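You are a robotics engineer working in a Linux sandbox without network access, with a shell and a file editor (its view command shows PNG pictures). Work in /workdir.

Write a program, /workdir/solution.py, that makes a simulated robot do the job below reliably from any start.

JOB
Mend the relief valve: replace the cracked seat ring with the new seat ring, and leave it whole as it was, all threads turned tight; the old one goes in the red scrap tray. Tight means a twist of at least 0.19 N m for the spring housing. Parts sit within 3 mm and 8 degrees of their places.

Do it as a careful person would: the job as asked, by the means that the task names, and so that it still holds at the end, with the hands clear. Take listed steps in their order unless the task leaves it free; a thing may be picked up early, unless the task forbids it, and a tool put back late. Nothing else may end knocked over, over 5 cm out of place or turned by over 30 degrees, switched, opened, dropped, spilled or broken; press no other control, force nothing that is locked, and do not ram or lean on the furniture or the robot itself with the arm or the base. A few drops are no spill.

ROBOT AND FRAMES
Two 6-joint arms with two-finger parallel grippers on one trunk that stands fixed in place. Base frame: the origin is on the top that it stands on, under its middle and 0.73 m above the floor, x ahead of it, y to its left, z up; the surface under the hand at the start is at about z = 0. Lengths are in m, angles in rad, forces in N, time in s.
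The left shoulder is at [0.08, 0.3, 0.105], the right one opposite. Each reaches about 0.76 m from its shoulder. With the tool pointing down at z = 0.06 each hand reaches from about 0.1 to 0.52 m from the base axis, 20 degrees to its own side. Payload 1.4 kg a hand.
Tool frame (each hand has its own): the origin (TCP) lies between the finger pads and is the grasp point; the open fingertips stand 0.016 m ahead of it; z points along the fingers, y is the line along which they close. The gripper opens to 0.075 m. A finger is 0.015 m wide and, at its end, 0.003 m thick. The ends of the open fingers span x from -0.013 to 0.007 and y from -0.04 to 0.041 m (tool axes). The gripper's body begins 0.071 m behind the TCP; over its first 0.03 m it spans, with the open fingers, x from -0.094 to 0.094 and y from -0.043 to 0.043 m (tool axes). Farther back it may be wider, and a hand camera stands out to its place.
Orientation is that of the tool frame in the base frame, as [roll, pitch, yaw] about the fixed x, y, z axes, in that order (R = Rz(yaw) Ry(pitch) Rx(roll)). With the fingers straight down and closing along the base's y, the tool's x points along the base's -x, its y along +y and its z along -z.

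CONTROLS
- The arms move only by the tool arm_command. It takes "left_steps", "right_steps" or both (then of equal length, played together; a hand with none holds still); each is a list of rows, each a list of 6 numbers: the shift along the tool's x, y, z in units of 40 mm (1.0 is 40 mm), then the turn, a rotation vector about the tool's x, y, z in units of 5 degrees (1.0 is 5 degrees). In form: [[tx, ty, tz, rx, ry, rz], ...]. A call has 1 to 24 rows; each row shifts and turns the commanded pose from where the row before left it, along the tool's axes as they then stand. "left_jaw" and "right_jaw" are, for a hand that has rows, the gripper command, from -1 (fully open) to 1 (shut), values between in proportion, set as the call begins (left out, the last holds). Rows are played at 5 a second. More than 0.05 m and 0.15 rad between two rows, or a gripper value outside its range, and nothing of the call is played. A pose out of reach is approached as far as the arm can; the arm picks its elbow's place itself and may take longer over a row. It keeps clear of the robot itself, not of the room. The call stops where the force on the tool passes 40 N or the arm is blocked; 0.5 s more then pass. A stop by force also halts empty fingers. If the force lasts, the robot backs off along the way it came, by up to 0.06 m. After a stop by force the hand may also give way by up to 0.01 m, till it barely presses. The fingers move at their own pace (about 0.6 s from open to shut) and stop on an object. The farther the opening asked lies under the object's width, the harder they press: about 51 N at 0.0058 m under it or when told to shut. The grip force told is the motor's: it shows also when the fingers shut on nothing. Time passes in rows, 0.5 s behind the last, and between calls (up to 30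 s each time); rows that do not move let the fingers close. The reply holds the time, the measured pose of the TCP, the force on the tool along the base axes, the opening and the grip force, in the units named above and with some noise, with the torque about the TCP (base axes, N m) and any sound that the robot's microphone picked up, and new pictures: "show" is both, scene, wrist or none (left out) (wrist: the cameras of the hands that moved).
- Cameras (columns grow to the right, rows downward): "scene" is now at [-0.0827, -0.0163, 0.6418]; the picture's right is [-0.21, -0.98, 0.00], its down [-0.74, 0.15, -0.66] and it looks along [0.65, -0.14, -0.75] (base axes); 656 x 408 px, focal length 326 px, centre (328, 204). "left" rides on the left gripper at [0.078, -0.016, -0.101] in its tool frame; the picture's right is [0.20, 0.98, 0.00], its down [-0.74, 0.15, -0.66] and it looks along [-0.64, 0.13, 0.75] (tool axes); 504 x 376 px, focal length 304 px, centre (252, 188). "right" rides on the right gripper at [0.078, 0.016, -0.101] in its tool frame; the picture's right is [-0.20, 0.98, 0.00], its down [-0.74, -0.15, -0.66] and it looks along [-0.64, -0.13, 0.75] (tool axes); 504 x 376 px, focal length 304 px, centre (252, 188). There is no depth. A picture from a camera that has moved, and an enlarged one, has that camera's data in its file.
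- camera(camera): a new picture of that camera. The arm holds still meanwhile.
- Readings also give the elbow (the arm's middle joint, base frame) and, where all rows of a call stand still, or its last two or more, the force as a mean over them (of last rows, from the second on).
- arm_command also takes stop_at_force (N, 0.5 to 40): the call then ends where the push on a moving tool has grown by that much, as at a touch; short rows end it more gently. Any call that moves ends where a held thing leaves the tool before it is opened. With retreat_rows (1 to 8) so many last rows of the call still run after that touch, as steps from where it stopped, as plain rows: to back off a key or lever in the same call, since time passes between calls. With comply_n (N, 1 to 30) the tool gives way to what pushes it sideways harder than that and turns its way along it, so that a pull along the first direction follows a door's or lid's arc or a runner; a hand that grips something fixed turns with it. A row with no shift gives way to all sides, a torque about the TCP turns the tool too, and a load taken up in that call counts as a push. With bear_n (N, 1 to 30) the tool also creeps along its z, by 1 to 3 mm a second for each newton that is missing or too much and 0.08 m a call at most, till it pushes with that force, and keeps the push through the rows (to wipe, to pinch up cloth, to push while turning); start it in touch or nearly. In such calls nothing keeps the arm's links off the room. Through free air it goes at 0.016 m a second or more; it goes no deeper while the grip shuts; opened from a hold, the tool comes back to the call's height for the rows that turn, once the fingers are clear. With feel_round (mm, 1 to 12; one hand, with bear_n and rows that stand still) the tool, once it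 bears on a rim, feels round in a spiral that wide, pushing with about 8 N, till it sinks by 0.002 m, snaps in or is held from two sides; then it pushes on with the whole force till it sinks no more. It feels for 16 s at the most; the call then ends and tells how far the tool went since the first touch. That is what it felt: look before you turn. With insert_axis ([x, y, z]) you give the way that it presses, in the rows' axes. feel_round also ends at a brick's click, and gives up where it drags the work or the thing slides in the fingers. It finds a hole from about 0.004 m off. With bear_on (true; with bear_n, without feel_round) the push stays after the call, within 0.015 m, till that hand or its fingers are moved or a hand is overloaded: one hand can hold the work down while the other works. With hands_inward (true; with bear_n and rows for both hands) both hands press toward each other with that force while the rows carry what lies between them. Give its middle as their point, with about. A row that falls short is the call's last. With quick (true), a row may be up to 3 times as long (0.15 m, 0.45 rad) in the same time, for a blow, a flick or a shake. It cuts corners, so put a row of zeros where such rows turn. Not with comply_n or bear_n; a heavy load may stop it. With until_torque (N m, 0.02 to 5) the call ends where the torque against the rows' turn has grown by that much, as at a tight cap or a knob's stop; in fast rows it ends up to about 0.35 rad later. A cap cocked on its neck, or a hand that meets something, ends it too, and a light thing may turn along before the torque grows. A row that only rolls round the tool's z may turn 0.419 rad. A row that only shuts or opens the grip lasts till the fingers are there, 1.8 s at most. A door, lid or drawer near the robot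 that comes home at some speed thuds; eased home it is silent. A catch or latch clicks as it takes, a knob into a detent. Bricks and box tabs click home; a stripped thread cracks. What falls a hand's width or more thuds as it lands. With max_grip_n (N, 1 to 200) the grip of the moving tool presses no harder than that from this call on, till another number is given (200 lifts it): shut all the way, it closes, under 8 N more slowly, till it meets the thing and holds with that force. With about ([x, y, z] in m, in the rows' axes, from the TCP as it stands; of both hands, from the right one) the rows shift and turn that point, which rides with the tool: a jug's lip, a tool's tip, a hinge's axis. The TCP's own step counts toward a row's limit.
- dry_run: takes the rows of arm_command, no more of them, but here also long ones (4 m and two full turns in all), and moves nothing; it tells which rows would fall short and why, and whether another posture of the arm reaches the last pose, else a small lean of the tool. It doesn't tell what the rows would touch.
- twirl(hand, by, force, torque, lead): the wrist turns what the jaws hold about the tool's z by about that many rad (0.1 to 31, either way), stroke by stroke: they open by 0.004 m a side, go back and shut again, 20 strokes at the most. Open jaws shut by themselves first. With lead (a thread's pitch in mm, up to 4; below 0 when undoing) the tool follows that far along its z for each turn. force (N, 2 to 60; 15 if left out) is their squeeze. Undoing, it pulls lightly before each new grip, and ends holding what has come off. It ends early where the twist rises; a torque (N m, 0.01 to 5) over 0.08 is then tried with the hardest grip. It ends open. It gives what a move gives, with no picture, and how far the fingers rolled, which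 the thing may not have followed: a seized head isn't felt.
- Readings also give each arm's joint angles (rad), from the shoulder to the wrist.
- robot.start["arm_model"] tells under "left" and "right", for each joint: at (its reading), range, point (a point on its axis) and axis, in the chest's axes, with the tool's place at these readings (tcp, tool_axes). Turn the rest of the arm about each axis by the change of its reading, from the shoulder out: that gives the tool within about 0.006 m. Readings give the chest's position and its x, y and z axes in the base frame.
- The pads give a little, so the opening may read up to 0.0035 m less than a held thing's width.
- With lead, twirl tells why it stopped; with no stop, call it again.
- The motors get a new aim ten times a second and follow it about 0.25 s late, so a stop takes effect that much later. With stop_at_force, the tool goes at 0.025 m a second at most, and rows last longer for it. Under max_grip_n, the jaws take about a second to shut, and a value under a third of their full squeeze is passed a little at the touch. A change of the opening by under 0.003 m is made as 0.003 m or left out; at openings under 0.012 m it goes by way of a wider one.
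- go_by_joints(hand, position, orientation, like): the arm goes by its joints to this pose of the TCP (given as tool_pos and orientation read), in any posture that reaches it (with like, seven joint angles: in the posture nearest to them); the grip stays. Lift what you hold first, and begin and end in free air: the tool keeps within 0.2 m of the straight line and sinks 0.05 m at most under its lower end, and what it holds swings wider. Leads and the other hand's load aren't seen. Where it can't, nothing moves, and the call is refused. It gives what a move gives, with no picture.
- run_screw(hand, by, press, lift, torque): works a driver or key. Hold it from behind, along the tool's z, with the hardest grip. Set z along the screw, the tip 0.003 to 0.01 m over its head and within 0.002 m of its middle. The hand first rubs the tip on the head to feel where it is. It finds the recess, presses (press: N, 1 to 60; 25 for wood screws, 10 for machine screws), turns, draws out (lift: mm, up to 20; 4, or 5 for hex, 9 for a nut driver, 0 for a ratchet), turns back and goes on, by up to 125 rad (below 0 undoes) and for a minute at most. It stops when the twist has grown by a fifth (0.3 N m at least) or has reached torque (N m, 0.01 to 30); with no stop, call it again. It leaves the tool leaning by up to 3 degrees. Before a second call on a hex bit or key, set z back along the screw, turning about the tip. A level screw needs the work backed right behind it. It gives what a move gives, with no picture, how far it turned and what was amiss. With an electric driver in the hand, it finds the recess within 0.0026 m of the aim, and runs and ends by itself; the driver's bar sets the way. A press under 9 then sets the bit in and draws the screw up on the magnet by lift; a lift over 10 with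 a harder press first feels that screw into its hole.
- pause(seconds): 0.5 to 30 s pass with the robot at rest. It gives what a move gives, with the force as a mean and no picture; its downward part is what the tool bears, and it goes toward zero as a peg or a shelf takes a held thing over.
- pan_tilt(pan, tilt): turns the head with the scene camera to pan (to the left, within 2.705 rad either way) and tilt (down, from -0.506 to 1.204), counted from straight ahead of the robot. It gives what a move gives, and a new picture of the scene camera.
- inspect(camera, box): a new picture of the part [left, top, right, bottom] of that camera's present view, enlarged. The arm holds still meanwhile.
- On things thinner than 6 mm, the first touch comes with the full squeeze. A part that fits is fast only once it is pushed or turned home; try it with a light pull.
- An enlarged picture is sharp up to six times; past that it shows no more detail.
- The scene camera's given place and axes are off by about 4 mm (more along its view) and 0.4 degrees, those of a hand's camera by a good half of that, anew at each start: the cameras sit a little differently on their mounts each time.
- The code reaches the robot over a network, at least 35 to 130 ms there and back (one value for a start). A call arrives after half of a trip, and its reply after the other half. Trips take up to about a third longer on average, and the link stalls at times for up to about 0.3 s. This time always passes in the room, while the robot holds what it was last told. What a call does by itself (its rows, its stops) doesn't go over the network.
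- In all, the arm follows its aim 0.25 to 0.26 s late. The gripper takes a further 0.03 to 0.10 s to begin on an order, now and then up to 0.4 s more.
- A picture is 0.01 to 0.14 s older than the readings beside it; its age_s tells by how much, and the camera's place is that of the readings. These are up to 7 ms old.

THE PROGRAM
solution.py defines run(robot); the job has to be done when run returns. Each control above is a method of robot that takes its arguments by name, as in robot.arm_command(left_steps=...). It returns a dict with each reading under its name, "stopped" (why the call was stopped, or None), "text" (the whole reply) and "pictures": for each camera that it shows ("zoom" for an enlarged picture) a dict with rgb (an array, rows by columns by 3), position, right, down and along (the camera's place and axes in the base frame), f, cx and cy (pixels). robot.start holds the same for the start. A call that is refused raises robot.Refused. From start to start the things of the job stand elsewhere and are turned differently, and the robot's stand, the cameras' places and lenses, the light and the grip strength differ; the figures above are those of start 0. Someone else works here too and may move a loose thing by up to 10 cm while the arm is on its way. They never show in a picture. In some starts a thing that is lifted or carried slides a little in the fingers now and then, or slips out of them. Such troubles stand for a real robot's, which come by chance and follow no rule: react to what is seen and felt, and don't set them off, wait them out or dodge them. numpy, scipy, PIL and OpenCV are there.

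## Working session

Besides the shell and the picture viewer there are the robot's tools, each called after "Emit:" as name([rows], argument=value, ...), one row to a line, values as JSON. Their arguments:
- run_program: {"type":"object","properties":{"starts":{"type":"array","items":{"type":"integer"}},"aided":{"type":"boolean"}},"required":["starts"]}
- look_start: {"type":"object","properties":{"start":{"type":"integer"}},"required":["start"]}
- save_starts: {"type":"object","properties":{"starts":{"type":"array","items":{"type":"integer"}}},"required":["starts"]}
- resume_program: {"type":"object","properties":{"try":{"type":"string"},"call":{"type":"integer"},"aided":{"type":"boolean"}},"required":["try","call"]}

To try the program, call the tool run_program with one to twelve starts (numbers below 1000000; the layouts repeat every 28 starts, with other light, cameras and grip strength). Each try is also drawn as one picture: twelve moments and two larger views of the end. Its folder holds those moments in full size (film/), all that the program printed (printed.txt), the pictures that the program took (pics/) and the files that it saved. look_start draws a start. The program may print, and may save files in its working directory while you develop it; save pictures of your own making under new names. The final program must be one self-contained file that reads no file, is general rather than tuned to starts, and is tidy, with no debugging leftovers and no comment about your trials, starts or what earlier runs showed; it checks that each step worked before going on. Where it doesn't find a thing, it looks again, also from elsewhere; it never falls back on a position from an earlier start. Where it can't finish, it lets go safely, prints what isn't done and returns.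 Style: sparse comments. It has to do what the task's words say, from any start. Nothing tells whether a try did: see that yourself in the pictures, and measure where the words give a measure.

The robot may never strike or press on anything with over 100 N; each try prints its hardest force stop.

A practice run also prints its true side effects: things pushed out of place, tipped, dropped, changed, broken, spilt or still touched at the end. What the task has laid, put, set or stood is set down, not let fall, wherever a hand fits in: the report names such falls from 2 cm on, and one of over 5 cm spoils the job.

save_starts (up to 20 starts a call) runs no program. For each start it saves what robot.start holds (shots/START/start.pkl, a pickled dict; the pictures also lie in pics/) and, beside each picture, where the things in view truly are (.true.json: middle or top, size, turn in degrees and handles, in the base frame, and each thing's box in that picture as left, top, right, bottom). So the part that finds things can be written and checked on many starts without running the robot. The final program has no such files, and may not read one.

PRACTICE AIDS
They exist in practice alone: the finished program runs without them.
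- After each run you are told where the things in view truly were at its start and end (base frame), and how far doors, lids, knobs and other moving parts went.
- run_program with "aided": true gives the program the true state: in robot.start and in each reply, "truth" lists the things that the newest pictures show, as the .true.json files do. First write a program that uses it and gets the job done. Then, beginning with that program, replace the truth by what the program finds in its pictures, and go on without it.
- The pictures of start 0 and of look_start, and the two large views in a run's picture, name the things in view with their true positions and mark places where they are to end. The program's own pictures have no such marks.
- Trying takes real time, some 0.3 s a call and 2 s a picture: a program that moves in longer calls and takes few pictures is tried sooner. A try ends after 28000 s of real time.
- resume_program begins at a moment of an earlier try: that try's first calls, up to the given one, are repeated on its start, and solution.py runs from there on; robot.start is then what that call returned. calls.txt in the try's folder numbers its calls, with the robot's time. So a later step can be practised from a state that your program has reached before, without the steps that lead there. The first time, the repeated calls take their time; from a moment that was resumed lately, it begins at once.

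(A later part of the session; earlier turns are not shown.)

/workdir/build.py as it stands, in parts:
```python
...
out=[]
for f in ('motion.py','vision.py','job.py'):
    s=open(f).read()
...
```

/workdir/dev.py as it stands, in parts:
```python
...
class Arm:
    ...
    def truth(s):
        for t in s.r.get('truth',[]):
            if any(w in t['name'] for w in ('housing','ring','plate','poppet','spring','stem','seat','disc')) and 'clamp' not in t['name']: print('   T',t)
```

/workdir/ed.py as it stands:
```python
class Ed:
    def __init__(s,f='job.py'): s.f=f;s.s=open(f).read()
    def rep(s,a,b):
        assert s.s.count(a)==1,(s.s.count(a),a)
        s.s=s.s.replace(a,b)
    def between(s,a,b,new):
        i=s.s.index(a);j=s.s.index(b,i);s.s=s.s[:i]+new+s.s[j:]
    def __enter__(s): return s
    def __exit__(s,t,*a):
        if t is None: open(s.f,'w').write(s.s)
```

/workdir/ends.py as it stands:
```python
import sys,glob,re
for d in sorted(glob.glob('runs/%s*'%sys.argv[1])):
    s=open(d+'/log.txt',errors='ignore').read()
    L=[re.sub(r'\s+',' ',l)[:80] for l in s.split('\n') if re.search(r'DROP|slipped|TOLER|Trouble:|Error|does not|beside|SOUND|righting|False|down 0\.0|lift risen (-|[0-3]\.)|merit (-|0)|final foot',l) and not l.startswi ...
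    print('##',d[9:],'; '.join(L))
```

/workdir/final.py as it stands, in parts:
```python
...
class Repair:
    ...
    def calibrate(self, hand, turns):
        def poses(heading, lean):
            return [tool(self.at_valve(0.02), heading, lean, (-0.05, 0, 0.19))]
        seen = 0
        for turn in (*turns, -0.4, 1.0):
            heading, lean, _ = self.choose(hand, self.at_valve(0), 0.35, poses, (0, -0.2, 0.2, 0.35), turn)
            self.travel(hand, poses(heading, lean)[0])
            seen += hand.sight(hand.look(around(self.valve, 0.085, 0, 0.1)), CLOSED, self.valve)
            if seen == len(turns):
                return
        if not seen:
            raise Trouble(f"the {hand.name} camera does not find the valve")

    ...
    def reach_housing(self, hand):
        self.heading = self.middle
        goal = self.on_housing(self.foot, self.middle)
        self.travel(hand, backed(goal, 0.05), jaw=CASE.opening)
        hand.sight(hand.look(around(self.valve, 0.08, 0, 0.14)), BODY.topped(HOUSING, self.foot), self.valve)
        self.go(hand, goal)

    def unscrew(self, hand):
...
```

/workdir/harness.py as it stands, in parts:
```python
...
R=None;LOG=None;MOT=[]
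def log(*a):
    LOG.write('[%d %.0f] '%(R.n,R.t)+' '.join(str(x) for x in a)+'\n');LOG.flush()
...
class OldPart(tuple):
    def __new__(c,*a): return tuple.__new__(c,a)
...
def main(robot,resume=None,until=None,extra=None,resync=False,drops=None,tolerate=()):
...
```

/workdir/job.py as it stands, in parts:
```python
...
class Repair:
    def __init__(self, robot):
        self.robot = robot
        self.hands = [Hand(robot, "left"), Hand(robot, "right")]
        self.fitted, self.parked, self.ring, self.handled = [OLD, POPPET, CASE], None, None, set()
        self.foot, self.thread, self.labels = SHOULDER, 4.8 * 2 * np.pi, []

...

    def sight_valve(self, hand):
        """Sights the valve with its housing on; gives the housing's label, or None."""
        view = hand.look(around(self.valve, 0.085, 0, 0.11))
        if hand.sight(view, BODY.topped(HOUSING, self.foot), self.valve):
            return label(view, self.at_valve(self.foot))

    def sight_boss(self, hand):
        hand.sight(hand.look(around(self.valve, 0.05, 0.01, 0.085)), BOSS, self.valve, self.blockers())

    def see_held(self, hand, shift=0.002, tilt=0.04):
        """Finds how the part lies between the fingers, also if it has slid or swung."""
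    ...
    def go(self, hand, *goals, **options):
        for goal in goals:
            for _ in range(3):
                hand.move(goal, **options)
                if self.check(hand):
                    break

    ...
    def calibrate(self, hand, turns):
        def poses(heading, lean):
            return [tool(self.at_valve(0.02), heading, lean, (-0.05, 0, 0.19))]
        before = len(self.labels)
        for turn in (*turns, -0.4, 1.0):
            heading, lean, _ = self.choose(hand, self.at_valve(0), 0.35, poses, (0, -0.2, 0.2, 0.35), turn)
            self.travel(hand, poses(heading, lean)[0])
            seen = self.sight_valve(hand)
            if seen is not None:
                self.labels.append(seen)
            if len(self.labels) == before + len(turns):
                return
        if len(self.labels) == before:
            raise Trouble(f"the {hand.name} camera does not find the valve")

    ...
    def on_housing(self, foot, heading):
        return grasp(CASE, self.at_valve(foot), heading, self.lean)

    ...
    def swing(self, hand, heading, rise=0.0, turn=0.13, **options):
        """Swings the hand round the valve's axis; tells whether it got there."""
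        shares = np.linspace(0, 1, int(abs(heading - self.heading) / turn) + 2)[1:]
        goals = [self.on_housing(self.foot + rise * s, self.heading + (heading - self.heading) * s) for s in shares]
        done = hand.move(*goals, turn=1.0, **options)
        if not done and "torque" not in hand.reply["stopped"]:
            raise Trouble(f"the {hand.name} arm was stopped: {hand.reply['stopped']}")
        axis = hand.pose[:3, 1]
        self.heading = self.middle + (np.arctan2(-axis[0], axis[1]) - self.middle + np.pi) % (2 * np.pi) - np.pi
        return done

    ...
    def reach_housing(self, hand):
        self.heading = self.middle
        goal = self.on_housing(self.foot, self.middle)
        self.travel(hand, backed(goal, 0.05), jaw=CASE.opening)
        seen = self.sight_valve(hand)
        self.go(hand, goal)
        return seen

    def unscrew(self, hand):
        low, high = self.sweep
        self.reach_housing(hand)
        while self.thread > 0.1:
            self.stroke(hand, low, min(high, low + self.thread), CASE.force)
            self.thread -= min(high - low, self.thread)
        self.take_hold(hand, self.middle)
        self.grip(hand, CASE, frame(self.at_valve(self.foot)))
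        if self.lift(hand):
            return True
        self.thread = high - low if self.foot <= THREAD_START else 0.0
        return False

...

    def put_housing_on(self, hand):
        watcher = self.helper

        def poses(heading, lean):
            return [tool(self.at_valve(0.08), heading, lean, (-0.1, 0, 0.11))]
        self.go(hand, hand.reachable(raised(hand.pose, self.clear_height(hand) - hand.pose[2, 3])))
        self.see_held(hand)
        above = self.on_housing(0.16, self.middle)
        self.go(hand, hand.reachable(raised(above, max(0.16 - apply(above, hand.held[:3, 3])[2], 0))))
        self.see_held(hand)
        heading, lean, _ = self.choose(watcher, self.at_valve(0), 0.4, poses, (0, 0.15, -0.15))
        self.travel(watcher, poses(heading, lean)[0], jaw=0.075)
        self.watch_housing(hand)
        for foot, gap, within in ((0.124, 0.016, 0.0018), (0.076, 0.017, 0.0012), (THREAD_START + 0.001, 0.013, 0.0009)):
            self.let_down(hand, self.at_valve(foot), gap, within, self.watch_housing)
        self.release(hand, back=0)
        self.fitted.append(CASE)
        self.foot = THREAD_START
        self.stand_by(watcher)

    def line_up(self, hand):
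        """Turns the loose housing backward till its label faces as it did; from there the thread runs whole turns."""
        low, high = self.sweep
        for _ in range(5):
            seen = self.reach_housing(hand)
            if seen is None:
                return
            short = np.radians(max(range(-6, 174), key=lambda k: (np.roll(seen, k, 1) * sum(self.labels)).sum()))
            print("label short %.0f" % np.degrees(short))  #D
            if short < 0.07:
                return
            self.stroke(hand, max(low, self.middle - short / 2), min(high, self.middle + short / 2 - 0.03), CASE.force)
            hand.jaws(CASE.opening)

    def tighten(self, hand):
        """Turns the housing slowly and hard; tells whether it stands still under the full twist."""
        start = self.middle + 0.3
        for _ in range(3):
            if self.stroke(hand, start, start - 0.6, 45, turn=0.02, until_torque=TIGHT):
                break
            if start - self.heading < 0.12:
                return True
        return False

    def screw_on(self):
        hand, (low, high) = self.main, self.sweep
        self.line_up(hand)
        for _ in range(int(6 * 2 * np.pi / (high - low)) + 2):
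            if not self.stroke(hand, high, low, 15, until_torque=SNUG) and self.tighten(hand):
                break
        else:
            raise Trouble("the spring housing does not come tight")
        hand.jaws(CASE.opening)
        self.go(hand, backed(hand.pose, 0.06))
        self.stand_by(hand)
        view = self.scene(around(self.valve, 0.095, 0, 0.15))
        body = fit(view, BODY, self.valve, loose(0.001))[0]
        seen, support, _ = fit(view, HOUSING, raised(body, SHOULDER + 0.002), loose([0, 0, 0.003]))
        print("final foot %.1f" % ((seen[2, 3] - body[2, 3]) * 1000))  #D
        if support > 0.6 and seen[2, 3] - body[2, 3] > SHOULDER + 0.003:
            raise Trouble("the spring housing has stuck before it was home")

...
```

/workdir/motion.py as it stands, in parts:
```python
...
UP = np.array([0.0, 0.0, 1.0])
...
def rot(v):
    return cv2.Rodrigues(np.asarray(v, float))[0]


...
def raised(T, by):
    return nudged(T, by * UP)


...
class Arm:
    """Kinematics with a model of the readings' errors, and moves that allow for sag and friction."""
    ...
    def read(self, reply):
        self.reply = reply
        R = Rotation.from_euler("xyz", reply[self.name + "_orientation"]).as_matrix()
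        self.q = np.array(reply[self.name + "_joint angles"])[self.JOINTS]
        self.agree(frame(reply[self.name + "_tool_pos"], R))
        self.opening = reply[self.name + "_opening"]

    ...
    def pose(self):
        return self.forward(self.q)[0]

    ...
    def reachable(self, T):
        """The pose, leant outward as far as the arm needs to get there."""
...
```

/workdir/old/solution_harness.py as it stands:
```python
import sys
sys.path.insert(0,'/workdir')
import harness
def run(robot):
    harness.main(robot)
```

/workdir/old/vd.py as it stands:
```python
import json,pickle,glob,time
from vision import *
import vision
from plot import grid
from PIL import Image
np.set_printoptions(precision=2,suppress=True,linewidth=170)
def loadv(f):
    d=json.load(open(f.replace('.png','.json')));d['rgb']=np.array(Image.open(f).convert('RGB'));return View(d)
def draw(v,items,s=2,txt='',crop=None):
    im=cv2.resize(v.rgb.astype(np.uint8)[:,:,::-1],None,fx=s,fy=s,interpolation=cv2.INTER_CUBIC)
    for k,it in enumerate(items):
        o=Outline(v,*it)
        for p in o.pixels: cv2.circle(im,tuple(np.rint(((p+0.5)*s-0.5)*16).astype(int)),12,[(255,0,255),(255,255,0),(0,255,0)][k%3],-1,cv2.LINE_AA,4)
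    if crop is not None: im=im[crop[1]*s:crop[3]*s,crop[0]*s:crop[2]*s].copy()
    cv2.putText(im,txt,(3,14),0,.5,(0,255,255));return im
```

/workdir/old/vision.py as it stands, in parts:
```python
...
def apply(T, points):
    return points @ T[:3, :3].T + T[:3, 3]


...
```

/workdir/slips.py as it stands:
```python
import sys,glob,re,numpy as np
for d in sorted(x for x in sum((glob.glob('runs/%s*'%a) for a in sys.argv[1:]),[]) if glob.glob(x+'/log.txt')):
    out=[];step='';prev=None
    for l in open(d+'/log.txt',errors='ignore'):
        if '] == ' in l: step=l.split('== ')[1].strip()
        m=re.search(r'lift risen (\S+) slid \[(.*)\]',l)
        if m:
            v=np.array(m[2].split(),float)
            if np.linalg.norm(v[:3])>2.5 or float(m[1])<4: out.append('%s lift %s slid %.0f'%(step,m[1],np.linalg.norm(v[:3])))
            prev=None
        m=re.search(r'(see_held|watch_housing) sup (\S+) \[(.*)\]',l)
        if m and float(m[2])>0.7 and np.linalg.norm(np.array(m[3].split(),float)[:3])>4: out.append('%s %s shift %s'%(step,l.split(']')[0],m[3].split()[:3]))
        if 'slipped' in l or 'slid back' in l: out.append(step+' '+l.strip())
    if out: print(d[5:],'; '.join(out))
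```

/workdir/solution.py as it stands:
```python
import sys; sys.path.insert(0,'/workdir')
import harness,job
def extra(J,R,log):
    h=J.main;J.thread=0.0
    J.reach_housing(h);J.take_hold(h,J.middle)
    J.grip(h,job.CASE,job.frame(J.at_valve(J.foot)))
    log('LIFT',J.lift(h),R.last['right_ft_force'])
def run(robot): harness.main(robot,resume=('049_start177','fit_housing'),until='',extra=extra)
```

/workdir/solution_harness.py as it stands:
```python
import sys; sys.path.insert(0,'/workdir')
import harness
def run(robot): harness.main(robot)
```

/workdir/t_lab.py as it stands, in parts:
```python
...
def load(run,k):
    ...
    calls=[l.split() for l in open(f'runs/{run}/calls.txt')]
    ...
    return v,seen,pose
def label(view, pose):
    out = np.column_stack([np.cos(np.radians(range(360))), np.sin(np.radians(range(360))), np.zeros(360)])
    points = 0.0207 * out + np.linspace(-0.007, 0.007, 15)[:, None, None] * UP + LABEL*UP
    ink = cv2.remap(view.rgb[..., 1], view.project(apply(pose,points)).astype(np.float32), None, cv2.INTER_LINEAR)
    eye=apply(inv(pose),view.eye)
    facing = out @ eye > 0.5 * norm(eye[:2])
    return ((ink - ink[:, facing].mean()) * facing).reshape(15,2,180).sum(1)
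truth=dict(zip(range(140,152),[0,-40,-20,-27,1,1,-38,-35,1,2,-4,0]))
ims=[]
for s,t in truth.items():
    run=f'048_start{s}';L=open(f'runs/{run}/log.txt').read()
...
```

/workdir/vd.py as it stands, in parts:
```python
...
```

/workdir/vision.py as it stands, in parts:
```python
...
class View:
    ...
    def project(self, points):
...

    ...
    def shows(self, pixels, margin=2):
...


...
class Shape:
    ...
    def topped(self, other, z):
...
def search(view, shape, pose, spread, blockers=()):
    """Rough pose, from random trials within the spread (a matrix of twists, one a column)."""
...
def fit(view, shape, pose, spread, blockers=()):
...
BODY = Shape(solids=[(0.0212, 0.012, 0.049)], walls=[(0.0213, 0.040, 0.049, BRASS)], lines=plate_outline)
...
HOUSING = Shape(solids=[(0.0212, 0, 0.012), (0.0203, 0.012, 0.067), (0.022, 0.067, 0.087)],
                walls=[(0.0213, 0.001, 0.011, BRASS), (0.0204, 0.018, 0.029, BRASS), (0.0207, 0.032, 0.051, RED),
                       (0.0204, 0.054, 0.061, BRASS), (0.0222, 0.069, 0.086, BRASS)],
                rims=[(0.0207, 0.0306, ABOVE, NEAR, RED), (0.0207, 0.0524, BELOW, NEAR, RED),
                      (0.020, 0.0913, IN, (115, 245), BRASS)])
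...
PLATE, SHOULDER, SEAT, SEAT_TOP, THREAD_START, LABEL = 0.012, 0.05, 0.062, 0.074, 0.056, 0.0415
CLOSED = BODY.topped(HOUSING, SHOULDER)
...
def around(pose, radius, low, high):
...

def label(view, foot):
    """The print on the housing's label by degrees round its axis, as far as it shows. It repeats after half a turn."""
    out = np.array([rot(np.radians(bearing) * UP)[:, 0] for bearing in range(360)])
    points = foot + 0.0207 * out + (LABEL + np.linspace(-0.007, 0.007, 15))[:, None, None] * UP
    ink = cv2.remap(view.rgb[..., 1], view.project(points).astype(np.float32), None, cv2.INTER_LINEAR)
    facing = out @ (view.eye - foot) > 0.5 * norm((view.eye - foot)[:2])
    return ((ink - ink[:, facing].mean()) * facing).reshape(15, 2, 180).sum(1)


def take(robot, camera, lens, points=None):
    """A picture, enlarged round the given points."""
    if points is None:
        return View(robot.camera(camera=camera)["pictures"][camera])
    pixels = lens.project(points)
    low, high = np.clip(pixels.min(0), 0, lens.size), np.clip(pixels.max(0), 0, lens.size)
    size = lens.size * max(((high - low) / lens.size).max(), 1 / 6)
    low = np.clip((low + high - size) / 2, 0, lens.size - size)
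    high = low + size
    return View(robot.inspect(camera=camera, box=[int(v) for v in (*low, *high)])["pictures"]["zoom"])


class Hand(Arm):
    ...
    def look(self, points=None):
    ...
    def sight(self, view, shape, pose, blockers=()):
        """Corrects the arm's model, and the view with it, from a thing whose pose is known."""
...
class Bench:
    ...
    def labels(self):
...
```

```bash
cd /workdir && python - <<'E'
from ed import Ed
with Ed('vision.py') as e:
    e.between('def label(view, foot):','def take(robot,','''def label(view, pose):
    """The print on the housing's label by degrees round its axis, as far as it shows. It repeats after half a turn."""
    middle, out = apply(pose, LABEL * UP), np.array([rot(np.radians(bearing) * UP)[:, 0] for bearing in range(360)])
    points = middle + 0.0207 * out + np.linspace(-0.007, 0.007, 15)[:, None, None] * UP
    ink = cv2.remap(view.rgb[..., 1], view.project(points).astype(np.float32), None, cv2.INTER_LINEAR)
    facing = out @ (view.eye - middle) > 0.5 * norm((view.eye - middle)[:2])
    return ((ink - ink[:, facing].mean()) * facing).reshape(15, 2, 180).sum(1)


''')
with Ed('job.py') as e:
    e.rep('''self.foot, self.thread, self.labels = SHOULDER, 4.8 * 2 * np.pi, []''','''self.foot, self.thread, self.label = SHOULDER, 5.05 * 2 * np.pi, 0.0''')
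    e.between('''    def sight_valve(self, hand):''','''    def sight_boss(self, hand):''','')
    e.rep('''        before = len(self.labels)
''','''        seen = 0
''')
    e.rep('''            seen = self.sight_valve(hand)
            if seen is not None:
                self.labels.append(seen)
            if len(self.labels) == before + len(turns):
                return
        if len(self.labels) == before:
''','''            view = hand.look(around(self.valve, 0.085, 0, 0.11))
            if hand.sight(view, CLOSED, self.valve):
                seen, self.label = seen + 1, self.label + label(view, raised(self.valve, SHOULDER))
            if seen == len(turns):
                return
        if not seen:
''')
    e.rep('''        seen = self.sight_valve(hand)
        self.go(hand, goal)
        return seen
''','''        hand.sight(hand.look(around(self.valve, 0.08, 0, 0.14)), BODY.topped(HOUSING, self.foot), self.valve)
        self.go(hand, goal)
''')
    e.between('''    def line_up(self, hand):''','''    def tighten(self, hand):''','')
    e.rep('''        self.line_up(hand)
''','''        self.reach_housing(hand)
''')
    e.rep('''        if not done and "torque" not in hand.reply["stopped"]:''','''        if not done and not any(cause in hand.reply["stopped"] for cause in ("torque", "left the tool")):''')
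    e.rep('''    def put_housing_on(self, hand):''','''    def hold_over_valve(self, hand, heading):
        above = self.on_housing(0.16, heading)
        self.go(hand, hand.reachable(raised(above, max(0.16 - apply(above, hand.held[:3, 3])[2], 0))))
        self.see_held(hand)

    def label_error(self, hand):
        """How far the held housing has to turn to face as it did at first."""
        seen = label(hand.look(around(hand.carried, 0.03, 0.02, 0.06)), hand.carried)
        return np.radians(max(range(-90, 90), key=lambda degrees: (np.roll(seen, degrees, 1) * self.label).sum()))

    def put_housing_on(self, hand):''')
    e.rep('''        above = self.on_housing(0.16, self.middle)
        self.go(hand, hand.reachable(raised(above, max(0.16 - apply(above, hand.held[:3, 3])[2], 0))))
        self.see_held(hand)
''','''        self.hold_over_valve(hand, self.middle)
        print("label %.0f" % np.degrees(self.label_error(hand)))  #D
        self.hold_over_valve(hand, self.middle + np.clip(self.label_error(hand), -0.7, 0.7))
        print("label now %.0f" % np.degrees(self.label_error(hand)))  #D
''')
E
python -c "import job"; sed -n '/def hold_over_valve/,/def screw_on/p' job.py; cp solution_harness.py solution.py
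```

```text
    def hold_over_valve(self, hand, heading):
        above = self.on_housing(0.16, heading)
        self.go(hand, hand.reachable(raised(above, max(0.16 - apply(above, hand.held[:3, 3])[2], 0))))
        self.see_held(hand)

    def label_error(self, hand):
        """How far the held housing has to turn to face as it did at first."""
        seen = label(hand.look(around(hand.carried, 0.03, 0.02, 0.06)), hand.carried)
        return np.radians(max(range(-90, 90), key=lambda degrees: (np.roll(seen, degrees, 1) * self.label).sum()))

    def put_housing_on(self, hand):
        watcher = self.helper

        def poses(heading, lean):
            return [tool(self.at_valve(0.08), heading, lean, (-0.1, 0, 0.11))]
        self.go(hand, hand.reachable(raised(hand.pose, self.clear_height(hand) - hand.pose[2, 3])))
        self.see_held(hand)
        self.hold_over_valve(hand, self.middle)
        print("label %.0f" % np.degrees(self.label_error(hand)))  #D
        self.hold_over_valve(hand, self.middle + np.clip(self.label_error(hand), -0.7, 0.7))
        print("label now %.0f" % np.degrees(self.label_error(hand)))  #D
        heading, lean, _ = self.choose(watcher, self.at_valve(0), 0.4, poses, (0, 0.15, -0.15))
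        self.travel(watcher, poses(heading, lean)[0], jaw=0.075)
        self.watch_housing(hand)
        for foot, gap, within in ((0.124, 0.016, 0.0018), (0.076, 0.017, 0.0012), (THREAD_START + 0.001, 0.013, 0.0009)):
            self.let_down(hand, self.at_valve(foot), gap, within, self.watch_housing)
        self.release(hand, back=0)
        self.fitted.append(CASE)
        self.foot = THREAD_START
        self.stand_by(watcher)

    def tighten(self, hand):
        """Turns the housing slowly and hard; tells whether it stands still under the full twist."""
        start = self.middle + 0.3
        for _ in range(3):
            if self.stroke(hand, start, start - 0.6, 45, turn=0.02, until_torque=TIGHT):
                break
            if start - self.heading < 0.12:
                return True
        return False

    def screw_on(self):
```

Emit:
run_program(starts=[196,197,198,199,202,203,208,209])

```text
start 196: the program ran to its end; ended at 572 s after 338 calls; force stops 0; side effects: none; picture: runs/051_start196/film.png
truly, at the start (base frame, m): spring housing middle [0.33, -0.02, 0.097], turned -90.0 degrees; scrap top [0.259, -0.209, 0.004], turned -99.0 degrees; small parts board middle [0.34, 0.2, 0.015], turned -90.0 degrees; red scrap tray middle [0.259, -0.209, 0.018], turned -99.0 degrees; hex key set middle [0.54, 0.4, 0.014], turned -80.0 degrees; spring clamp middle [0.369, 0.5, 0.012], turned -20.0 degrees; ear defenders middle [0.42, -0.51, 0.041], turned -78.0 degrees; relief valve leaflet middle [0.572, -0.092, 0.133], turned -87.0 degrees
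truly, at the end (base frame, m): spring housing middle [0.33, -0.02, 0.097], turned -91.0 degrees; cracked seat ring middle [0.263, -0.213, 0.01], turned -124.0 degrees; scrap top [0.259, -0.209, 0.004], turned -99.0 degrees; small parts board middle [0.34, 0.2, 0.015], turned -90.0 degrees; ear defenders middle [0.42, -0.51, 0.041], turned -78.0 degrees; red scrap tray middle [0.259, -0.209, 0.018], turned -99.0 degrees; spring clamp middle [0.369, 0.5, 0.012], turned -20.0 degrees; hex key set middle [0.54, 0.4, 0.014], turned -80.0 degrees; relief valve leaflet middle [0.572, -0.092, 0.133], turned -87.0 degrees

start 197: the program ran to its end; ended at 586 s after 327 calls; force stops 0; side effects: none; picture: runs/051_start197/film.png
truly, at the start (base frame, m): new seat ring middle [0.235, 0.106, 0.006], turned 126.0 degrees; spring housing middle [0.33, 0.18, 0.097], turned -90.0 degrees; scrap top [0.329, -0.14, 0.004], turned -97.0 degrees; ear defenders middle [0.42, -0.31, 0.041], turned -78.0 degrees; small parts board middle [0.34, 0.4, 0.015], turned -90.0 degrees; red scrap tray middle [0.329, -0.14, 0.018], turned -97.0 degrees; relief valve leaflet middle [0.56, 0.105, 0.133], turned -101.0 degrees; hex key set middle [0.54, 0.6, 0.014], turned -80.0 degrees
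truly, at the end (base frame, m): spring housing middle [0.33, 0.18, 0.097], turned -86.0 degrees; cracked seat ring middle [0.333, -0.138, 0.01], turned -124.0 degrees; scrap top [0.33, -0.142, 0.004], turned -97.0 degrees; ear defenders middle [0.42, -0.31, 0.041], turned -78.0 degrees; small parts board middle [0.34, 0.4, 0.015], turned -90.0 degrees; red scrap tray middle [0.33, -0.142, 0.018], turned -97.0 degrees; spring clamp middle [0.369, 0.7, 0.012], turned -20.0 degrees; hex key set middle [0.54, 0.6, 0.014], turned -80.0 degrees; relief valve leaflet middle [0.56, 0.105, 0.133], turned -101.0 degrees

start 198: the program ran to its end; ended at 599 s after 328 calls; force stops 0; side effects: none; picture: runs/051_start198/film.png
truly, at the start (base frame, m): new seat ring middle [0.237, -0.038, 0.006], turned -57.0 degrees; spring housing middle [0.33, -0.02, 0.097], turned -90.0 degrees; scrap top [0.356, -0.222, 0.004], turned -104.0 degrees; red scrap tray middle [0.356, -0.222, 0.018], turned -104.0 degrees; small parts board middle [0.34, 0.2, 0.015], turned -90.0 degrees; hex key set middle [0.54, 0.4, 0.014], turned -80.0 degrees; spring clamp middle [0.369, 0.5, 0.012], turned -20.0 degrees; ear defenders middle [0.42, -0.51, 0.041], turned -78.0 degrees; relief valve leaflet middle [0.592, -0.131, 0.133], turned -91.0 degrees
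truly, at the end (base frame, m): spring housing middle [0.33, -0.02, 0.097], turned -90.0 degrees; cracked seat ring middle [0.356, -0.219, 0.01], turned -119.0 degrees; scrap top [0.356, -0.222, 0.004], turned -104.0 degrees; red scrap tray middle [0.356, -0.222, 0.018], turned -104.0 degrees; small parts board middle [0.34, 0.2, 0.015], turned -90.0 degrees; ear defenders middle [0.42, -0.51, 0.041], turned -78.0 degrees; spring clamp middle [0.369, 0.5, 0.012], turned -20.0 degrees; hex key set middle [0.54, 0.4, 0.014], turned -80.0 degrees; relief valve leaflet middle [0.592, -0.131, 0.133], turned -91.0 degrees

start 199: the program ran to its end; ended at 587 s after 342 calls; force stops 0; side effects: none; picture: runs/051_start199/film.png
truly, at the start (base frame, m): new seat ring middle [0.262, 0.027, 0.006], turned 68.0 degrees; spring housing middle [0.33, 0.18, 0.097], turned -90.0 degrees; scrap top [0.372, -0.132, 0.004], turned -67.0 degrees; ear defenders middle [0.42, -0.31, 0.041], turned -78.0 degrees; small parts board middle [0.34, 0.4, 0.015], turned -90.0 degrees; red scrap tray middle [0.372, -0.132, 0.018], turned -67.0 degrees; relief valve leaflet middle [0.604, 0.085, 0.133], turned -85.0 degrees; hex key set middle [0.54, 0.6, 0.014], turned -80.0 degrees; spring clamp middle [0.369, 0.7, 0.012], turned -20.0 degrees
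truly, at the end (base frame, m): valve poppet middle [0.33, 0.18, 0.101], turned -89.0 degrees; spring plate middle [0.33, 0.18, 0.086], turned -89.0 degrees; spring housing middle [0.33, 0.18, 0.097], turned -89.0 degrees; cracked seat ring middle [0.375, -0.131, 0.01], turned -116.0 degrees; scrap top [0.373, -0.132, 0.004], turned -67.0 degrees; ear defenders middle [0.42, -0.31, 0.041], turned -78.0 degrees; small parts board middle [0.34, 0.4, 0.015], turned -90.0 degrees; red scrap tray middle [0.373, -0.132, 0.018], turned -67.0 degrees; spring clamp middle [0.369, 0.7, 0.012], turned -20.0 degrees; hex key set middle [0.54, 0.6, 0.014], turned -80.0 degrees

start 202: the program ran to its end; ended at 608 s after 359 calls; force stops 0; side effects: none; picture: runs/051_start202/film.png
truly, at the start (base frame, m): new seat ring middle [0.227, 0.238, 0.006], turned -133.0 degrees; spring housing middle [0.33, 0.18, 0.097], turned -90.0 degrees; scrap top [0.343, -0.117, 0.004], turned -64.0 degrees; ear defenders middle [0.42, -0.31, 0.041], turned -78.0 degrees; small parts board middle [0.34, 0.4, 0.015], turned -90.0 degrees; red scrap tray middle [0.343, -0.117, 0.018], turned -64.0 degrees; relief valve leaflet middle [0.592, 0.071, 0.133], turned -99.0 degrees; hex key set middle [0.54, 0.6, 0.014], turned -80.0 degrees; spring clamp middle [0.369, 0.7, 0.012], turned -20.0 degrees
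truly, at the end (base frame, m): valve poppet middle [0.33, 0.18, 0.101], turned -90.0 degrees; spring plate middle [0.33, 0.18, 0.086], turned -89.0 degrees; spring housing middle [0.33, 0.18, 0.097], turned -81.0 degrees; cracked seat ring middle [0.346, -0.115, 0.01], turned -119.0 degrees; scrap top [0.343, -0.117, 0.004], turned -64.0 degrees; ear defenders middle [0.42, -0.31, 0.041], turned -78.0 degrees; small parts board middle [0.34, 0.4, 0.015], turned -90.0 degrees; red scrap tray middle [0.343, -0.117, 0.018], turned -64.0 degrees; spring clamp middle [0.369, 0.7, 0.012], turned -20.0 degrees; hex key set middle [0.54, 0.6, 0.014], turned -80.0 degrees; relief valve leaflet middle [0.592, 0.071, 0.133], turned -99.0 degrees

start 203: the program ran to its end; ended at 619 s after 381 calls; force stops 0; side effects: none; picture: runs/051_start203/film.png
truly, at the start (base frame, m): new seat ring middle [0.325, -0.016, 0.006], turned 150.0 degrees; spring housing middle [0.33, 0.18, 0.097], turned -90.0 degrees; scrap top [0.283, -0.127, 0.004], turned -95.0 degrees; ear defenders middle [0.42, -0.31, 0.041], turned -78.0 degrees; small parts board middle [0.34, 0.4, 0.015], turned -90.0 degrees; red scrap tray middle [0.283, -0.127, 0.018], turned -95.0 degrees; relief valve leaflet middle [0.581, 0.047, 0.133], turned -80.0 degrees; hex key set middle [0.54, 0.6, 0.014], turned -80.0 degrees; spring clamp middle [0.369, 0.7, 0.012], turned -20.0 degrees
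truly, at the end (base frame, m): spring housing middle [0.33, 0.18, 0.097], turned -79.0 degrees; cracked seat ring middle [0.284, -0.12, 0.01], turned -128.0 degrees; scrap top [0.283, -0.127, 0.004], turned -95.0 degrees; ear defenders middle [0.42, -0.31, 0.041], turned -78.0 degrees; small parts board middle [0.34, 0.4, 0.015], turned -90.0 degrees; red scrap tray middle [0.283, -0.127, 0.018], turned -95.0 degrees; hex key set middle [0.54, 0.6, 0.014], turned -80.0 degrees; relief valve leaflet middle [0.581, 0.047, 0.133], turned -80.0 degrees

start 208: the program ran to its end; ended at 598 s after 340 calls; force stops 0; side effects: none; picture: runs/051_start208/film.png
truly, at the start (base frame, m): new seat ring middle [0.401, -0.05, 0.006], turned 37.0 degrees; spring housing middle [0.33, -0.02, 0.097], turned -90.0 degrees; scrap top [0.342, -0.226, 0.004], turned -115.0 degrees; red scrap tray middle [0.342, -0.226, 0.018], turned -115.0 degrees; small parts board middle [0.34, 0.2, 0.015], turned -90.0 degrees; hex key set middle [0.54, 0.4, 0.014], turned -80.0 degrees; spring clamp middle [0.369, 0.5, 0.012], turned -20.0 degrees; ear defenders middle [0.42, -0.51, 0.041], turned -78.0 degrees; relief valve leaflet middle [0.614, -0.119, 0.133], turned -88.0 degrees
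truly, at the end (base frame, m): spring housing middle [0.33, -0.02, 0.097], turned -90.0 degrees; cracked seat ring middle [0.343, -0.225, 0.01], turned -123.0 degrees; scrap top [0.342, -0.226, 0.004], turned -115.0 degrees; red scrap tray middle [0.342, -0.226, 0.018], turned -115.0 degrees; small parts board middle [0.34, 0.2, 0.015], turned -90.0 degrees; ear defenders middle [0.42, -0.51, 0.041], turned -78.0 degrees; spring clamp middle [0.369, 0.5, 0.012], turned -20.0 degrees; hex key set middle [0.54, 0.4, 0.014], turned -80.0 degrees; relief valve leaflet middle [0.614, -0.119, 0.133], turned -88.0 degrees

start 209: the program ran to its end; ended at 567 s after 302 calls; force stops 0; side effects: none; picture: runs/051_start209/film.png
truly, at the start (base frame, m): new seat ring middle [0.236, 0.069, 0.006], turned 152.0 degrees; spring housing middle [0.33, -0.02, 0.097], turned -90.0 degrees; scrap top [0.272, -0.191, 0.004], turned -73.0 degrees; small parts board middle [0.34, 0.2, 0.015], turned -90.0 degrees; red scrap tray middle [0.272, -0.191, 0.018], turned -73.0 degrees; hex key set middle [0.54, 0.4, 0.014], turned -80.0 degrees; spring clamp middle [0.369, 0.5, 0.012], turned -20.0 degrees; ear defenders middle [0.42, -0.51, 0.041], turned -78.0 degrees; relief valve leaflet middle [0.566, -0.022, 0.133], turned -102.0 degrees; air silencer middle [0.35, 0.705, 0.044], turned -90.0 degrees; wheel valve middle [0.261, 0.713, 0.045], turned -98.0 degrees
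truly, at the end (base frame, m): spring housing middle [0.33, -0.02, 0.097], turned -91.0 degrees; cracked seat ring middle [0.276, -0.195, 0.01], turned -106.0 degrees; scrap top [0.276, -0.197, 0.004], turned -73.0 degrees; small parts board middle [0.34, 0.2, 0.015], turned -90.0 degrees; ear defenders middle [0.42, -0.51, 0.041], turned -78.0 degrees; red scrap tray middle [0.276, -0.197, 0.018], turned -73.0 degrees; spring clamp middle [0.369, 0.5, 0.012], turned -20.0 degrees; hex key set middle [0.54, 0.4, 0.014], turned -80.0 degrees; relief valve leaflet middle [0.566, -0.022, 0.133], turned -102.0 degrees
```

```bash
cd /workdir && for s in 196 197 198 199 202 203 208 209; do echo $s $(grep -h "label" runs/051_start$s/log.txt | cut -d' ' -f3-) "|" $(sed -n '/== fit_housing/,/== screw_on/p' runs/051_start$s/log.txt | grep "choose\|down 0.00" | cut -d' ' -f3- | tr '\n' ';'); done; python ends.py 051; python slips.py 051; sed -n '/== fit_housing/,$p' runs/051_start203/log.txt | grep -v "  fit" | cut -c1-120 | head -70
```

```text
196 label -9 label now 0 | choose [ 0.18 -0.02 0. ] swing 0.00 lean 0.45 merit 3.0;choose [ 0.32 -0.02 0. ] swing 0.00 lean 0.55 merit 3.0;
197 label 23 label now -1 | choose [0.35 0.04 0. ] swing 0.00 lean 0.45 merit 3.0;choose [0.33 0.18 0. ] swing 0.00 lean 0.55 merit 3.0;
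198 label -2 label now -1 | choose [0.16 0.06 0. ] swing 0.00 lean 0.45 merit 3.0;choose [ 0.33 -0.02 0. ] swing 0.00 lean 0.55 merit 3.0;
199 label 25 label now -1 | choose [0.38 0.04 0. ] swing 0.00 lean 0.45 merit 3.0;choose [0.33 0.17 0. ] swing 0.00 lean 0.55 merit 3.0;
202 label 20 label now -1 | choose [0.35 0.04 0. ] swing 0.00 lean 0.45 merit 3.0;choose [0.33 0.18 0. ] swing 0.00 lean 0.55 merit 3.0;
203 label 17 label now 0 | choose [0.18 0.06 0. ] swing 0.00 lean 0.45 merit 3.0;choose [0.33 0.17 0. ] swing 0.00 lean 0.55 merit 3.0;down 0.0025 [ 0.9 -0.94 4.37];down 0.003 [ 2.16 -0.65 4.64];
208 label -15 label now 0 | choose [ 0.18 -0.02 0. ] swing 0.00 lean 0.45 merit 3.0;choose [ 0.32 -0.02 0. ] swing 0.00 lean 0.55 merit 3.0;
209 label -14 label now 0 | choose [ 0.18 -0.05 0. ] swing 0.00 lean 0.45 merit 3.0;choose [ 0.32 -0.02 0. ] swing 0.00 lean 0.55 merit 3.0;
## start196 [152 274] choose [ 0.39 -0.02 0. ] swing -0.60 lean 0.15 merit 0.2; [338 572] final foot 49.4
## start197 [327 586] final foot 49.7
## start198 [328 598] final foot 49.4
## start199 [342 587] final foot 49.1
## start202 [359 607] final foot 49.9
## start203 [290 411] down 0.0025 [ 0.9 -0.94 4.37]; [296 420] down 0.003 [ 2.16 -0.65 4.64]; [381 619] final foot 48.6
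## start208 [146 276] choose [ 0.4 -0.06 0. ] swing -1.00 lean 0.15 merit 0.6; [181 310] down 0.0025 [-1.13 -0.64 2.53]; [340 598] final foot 49.1
## start209 [302 567] final foot 50.6
[246 367] == fit_housing
[252 371] choose [0.18 0.06 0.  ] swing 0.00 lean 0.45 merit 3.0
[262 383] held [31.55 -0.27 71.96] axis [-0.43  0.01 -0.9 ] op 44.9
[264 385] held [31.61 -0.34 72.31] axis [-0.43  0.01 -0.9 ] op 44.9
[264 385] lift risen 12.2 slid [ 0.07 -0.07  0.34  2.51  3.92 -1.17] op 44.9
[266 387] held [31.87 -0.22 72.07] axis [-0.42  0.   -0.91] op 44.5
[268 389] held [31.94 -0.07 72.41] axis [-0.41 -0.   -0.91] op 44.5
[269 389] label 17
[272 390] held [31.97 -0.02 72.59] axis [-0.41 -0.   -0.91] op 44.5
[273 390] label now 0
[273 390] choose [0.33 0.17 0.  ] swing 0.00 lean 0.55 merit 3.0
[276 395] housing at [  1.17   1.51 159.57] [-19.56   4.17]
[278 397] housing at [ -1.54   1.61 138.58] [-42.45  24.44]
[278 397] miss [ 0.29  0.74 -1.42]
[280 399] housing at [  0.46   1.55 118.68] [24.32 -6.28]
[280 399] down 0 [ 0.46  1.55 -5.32]
[282 401] housing at [ 0.99 -0.07 91.32] [-47.79  21.78]
[282 401] miss [ 0.26  0.28 -1.68]
[284 403] housing at [-0.67  0.37 70.42] [19.58 -9.17]
[284 403] down 0 [-0.67  0.37 -5.58]
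[286 404] housing at [ 1.56 -1.23 69.77] [-41.8   21.74]
[286 404] miss [ 0.08 -0.52 -0.23]
[288 406] housing at [ 0.34 -0.84 60.89] [-1.96  1.97]
[288 406] down 0 [ 0.34 -0.84  3.89]
[290 411] housing at [ 0.9  -0.94 61.37] [ 22.19 -11.21]
[290 411] down 0.0025 [ 0.9  -0.94  4.37]
[292 413] housing at [ 1.91 -1.05 71.58] [-42.35  25.34]
[292 413] miss [ 0.52 -0.38  1.58]
[294 415] housing at [ 0.41 -0.85 61.22] [3.68 6.46]
[294 415] down 0 [ 0.41 -0.85  4.22]
[296 420] housing at [ 2.16 -0.65 61.64] [ 44.23 -22.  ]
[296 420] down 0.003 [ 2.16 -0.65  4.64]
[298 422] housing at [ 0.57 -0.35 71.2 ] [-37.64  26.69]
[298 422] miss [-0.84  0.34  1.2 ]
[313 433] housing at [-0.1  -0.83 71.  ] [-32.77  30.88]
[313 433] miss [-1.53 -0.14  1.  ]
[317 435] housing at [ 1.2  -0.65 70.45] [-33.72  30.36]
[317 435] miss [-0.25  0.06  0.45]
[319 437] housing at [ 0.83  1.26 54.88] [3.48 5.13]
[319 437] down 0 [ 0.83  1.26 -2.12]
[323 445] == screw_on
[332 465] stroke 1.16 -> -2.03 (-2.04) Mz 0.1 op 44.9
[338 484] stroke 1.16 -> -2.03 (-2.04) Mz 0.12 op 44.5
[344 505] stroke 1.16 -> -2.03 (-2.04) Mz 0.1 op 43.7
[350 525] stroke 1.16 -> -2.03 (-2.04) Mz 0.09 op 43.3
[356 545] stroke 1.16 -> -2.03 (-2.04) Mz 0.1 op 43.3
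[362 565] stroke 1.16 -> -2.03 (-2.04) Mz 0.08 op 43.3
[368 586] stroke 1.16 -> -2.03 (-2.04) Mz 0.06 op 43.3
[373 605]   STOP arm_command stopped in row 23 (left hand): the torque grew by the amount asked; the commanded pose is n
[373 605] stroke 1.16 -> -1.62 (-2.04) Mz -0.18 op 43.3
[377 614]   STOP arm_command stopped in row 4 (left hand): the torque grew by the amount asked; the commanded pose is no
[377 614] stroke -0.14 -> -0.13 (-0.74) Mz 0.05 op 43.7
[381 619] final foot 48.6
[381 619] left offsets [ -4.55  14.97 -10.55  31.6   21.18  16.72] shift [ 0.17 -9.57 -0.43]
[381 619] right offsets [  9.46   4.81   2.29 -41.06   7.15  57.49] shift [ -8.76 -11.17   0.21]
[381 619] end
```

```bash
cd /workdir && python - <<'E'
import pickle,numpy as np,re
np.set_printoptions(precision=1,suppress=True,linewidth=190)
for s,t in ((196,-91),(197,-86),(198,-90),(199,-89),(202,-81),(203,-79),(208,-90),(209,-91)):
  run=f'051_start{s}';L=open(f'runs/{run}/log.txt').read()
  a=int(re.search(r'\[(\d+) \d+\] label now',L).group(1));b=int(re.search(r'\[(\d+) \d+\] == screw_on',L).group(1))
  M=pickle.load(open(f'runs/{run}/mot.pkl','rb'));main='left' if s in(197,199,202,203) else 'right'
  H=[(np.degrees(np.arctan2(-m['pose'][0,1],m['pose'][1,1])),m['op']) for m in M if a-3<=m['n']<=b and m['h']==main]
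  print(s,t+90,np.array([h for h,_ in H])-H[0][0],'%.1f'%H[0][0])
E
```

```text
196 -1 [ 0.   0.1 -0.1 -0.3 -0.3 -0.3 -0.3 -0.3 -0.4 -0.3 -0.4 -0.3 -0.4 -0.4 -0.4 -0.4 -0.3 -0.1 -0.2 -0.1 -0.2 -0.1 -0.1] 37.6
197 4 [ 0.  -0.1 -0.1 -0.1 -0.1  0.   0.2  0.4  0.2  0.4  0.5  0.6  0.5] -1.2
198 0 [ 0.  -0.1 -0.  -0.1 -0.1 -0.1  0.  -0.1 -0.1  0.  -0.  -0.1  0.1 -0.   0.1 -0.1  0.2 -0.2  0.1 -0.2  0.1 -0.  -0.  -0.1  0. ] 44.7
199 1 [0.  0.1 0.1 0.1 0.3 0.1 0.1 0.1 0.3 0.3 0.3 0.6 0.5 0.5 0.6 0.6 0.5] -0.3
202 9 [0.  0.  0.1 0.1 0.  0.1 0.1 0.2 0.1 0.4 0.3] -4.0
203 11 [ 0.  -0.1 -0.1  0.1  0.1  0.2 -0.  -0.1 -0.  -0.   0.1  0.1  0.2  0.   0.2  0.   0.1  0.2 -0.   0.1 -0.  -0.   0.1  0.1 -0.  -0.   0.1  0.1  0.1  0.2  0.3  0.4] -7.9
208 0 [ 0.  -0.1 -0.  -0.1 -0.2 -0.2 -0.2 -0.2  0.1 -0.   0.   0.  -0.  -0.   0.   0. ] 31.6
209 -1 [ 0.   0.  -0.  -0.3 -0.2 -0.4 -0.7 -0.5 -0.5 -0.5 -0.7 -0.5] 32.8
```

```bash
cd /workdir && cat > t_lab2.py <<'E'
import sys,glob,re,pickle,json,numpy as np,cv2
from vision import *
import harness
def load(run,k,after=0):
    (cam,),pose,spread,seen,n=pickle.load(open(f'runs/{run}/ov/{k:03d}.pkl','rb'))
    calls=[l.split() for l in open(f'runs/{run}/calls.txt')]
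    idx=sum(1 for c in calls if c[0].isdigit() and int(c[0])<=n and c[-1]=='inspect')
    f=sorted(glob.glob(f'runs/{run}/pics/*_zoom.png'))[idx-1]
    v=View.__new__(View);v.pose,v.f,v.centre=cam;v.rgb=cv2.imread(f)[:,:,::-1].astype(np.float32);v.size=np.array(v.rgb.shape[1::-1])
    return v,seen,pose
def lab(v,seen,pose,z):
    v.pose=pose@inv(seen)@v.pose
    return label(v,raised(pose,z))
def err(p,ref): return -max(range(-90,90),key=lambda d:(np.roll(p,d,1)*ref).sum())
ims=[]
for s,t in ((196,-91),(197,-86),(198,-90),(199,-89),(202,-81),(203,-79),(208,-90),(209,-91)):
    run=f'051_start{s}';L=open(f'runs/{run}/log.txt').read()
    J,_=harness.load(run,'fit_housing')
    ks=[int(k) for k in re.findall(r'fit(\d+) (?:reach_housing)\.s',L)]
    P=[lab(*load(run,k),z) for k,z in zip(ks,(SHOULDER,THREAD_START))]
    k=int(re.findall(r'fit(\d+) see_held',L)[-1]);v,seen,_=load(run,k);H=label(v,seen)
    print(s,'true',t+90,'start vs ref',err(P[0],J.label),'on vs ref',err(P[1],J.label),'on vs start',err(P[1],P[0]),'held vs ref',err(H,J.label),'held vs start',err(H,P[0]))
    ims.append(np.hstack([np.pad(p/np.abs(p).max(),1) for p in [J.label]+P+[H]]))
cv2.imwrite('tmp/m.png',cv2.resize(np.clip(np.vstack([i[::-1] for i in ims])*160+90,0,255).astype(np.uint8),None,fx=2,fy=4))
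E
python t_lab2.py
```

```text
196 true -1 start vs ref 0 on vs ref -1 on vs start -1 held vs ref 0 held vs start 0
197 true 4 start vs ref 0 on vs ref 0 on vs start 1 held vs ref 1 held vs start 1
198 true 0 start vs ref 0 on vs ref 1 on vs start 0 held vs ref 1 held vs start 1
199 true 1 start vs ref 0 on vs ref 1 on vs start 1 held vs ref 1 held vs start 1
202 true 9 start vs ref -1 on vs ref 0 on vs start 1 held vs ref 1 held vs start 1
203 true 11 start vs ref 0 on vs ref 3 on vs start 3 held vs ref 0 held vs start 0
208 true 0 start vs ref 0 on vs ref 0 on vs start 0 held vs ref 0 held vs start 0
209 true -1 start vs ref 0 on vs ref -1 on vs start -1 held vs ref 0 held vs start 0
```

```bash
cd /workdir && cat > solution.py <<'E'
import sys; sys.path.insert(0,'/workdir')
import harness,job,motion,numpy as np
def extra(J,R,log):
    play0=motion.Arm.play
    def play(s,rows,jaw=None,**o):
        ok=play0(s,rows,jaw,**o);rep=s.reply
        R.camera(camera='scene');t=R.truth['spring housing']
        log('T',jaw,len(rows),'hd %.1f'%np.degrees(np.arctan2(-s.pose[0,1],s.pose[1,1])),'op %.1f'%(s.opening*1e3),{k:v for k,v in t.items() if k not in('name','box','size')})
        return ok
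    motion.Arm.play=play
    J.screw_on()
def run(robot): harness.main(robot,resume=('051_start203','fit_housing'),until='',extra=extra)
E
```

```text
(no output)
```

Emit:
resume_program(try="051_start203", call=323, aided=true)

```text
start 203: the program ran to its end; ended at 633 s after 108 calls; force stops 0; side effects: none; picture: runs/052_start203/film.png
truly, at the start (base frame, m): new seat ring middle [0.325, -0.016, 0.006], turned 150.0 degrees; spring housing middle [0.33, 0.18, 0.097], turned -90.0 degrees; scrap top [0.283, -0.127, 0.004], turned -95.0 degrees; ear defenders middle [0.42, -0.31, 0.041], turned -78.0 degrees; small parts board middle [0.34, 0.4, 0.015], turned -90.0 degrees; red scrap tray middle [0.283, -0.127, 0.018], turned -95.0 degrees; relief valve leaflet middle [0.581, 0.047, 0.133], turned -80.0 degrees; hex key set middle [0.54, 0.6, 0.014], turned -80.0 degrees; spring clamp middle [0.369, 0.7, 0.012], turned -20.0 degrees
truly, at the end (base frame, m): spring housing middle [0.33, 0.18, 0.097], turned -88.0 degrees; cracked seat ring middle [0.284, -0.12, 0.01], turned -128.0 degrees; scrap top [0.283, -0.127, 0.004], turned -95.0 degrees; ear defenders middle [0.42, -0.31, 0.041], turned -78.0 degrees; small parts board middle [0.34, 0.4, 0.015], turned -90.0 degrees; red scrap tray middle [0.283, -0.127, 0.018], turned -95.0 degrees; hex key set middle [0.54, 0.6, 0.014], turned -80.0 degrees; relief valve leaflet middle [0.581, 0.047, 0.133], turned -80.0 degrees
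```

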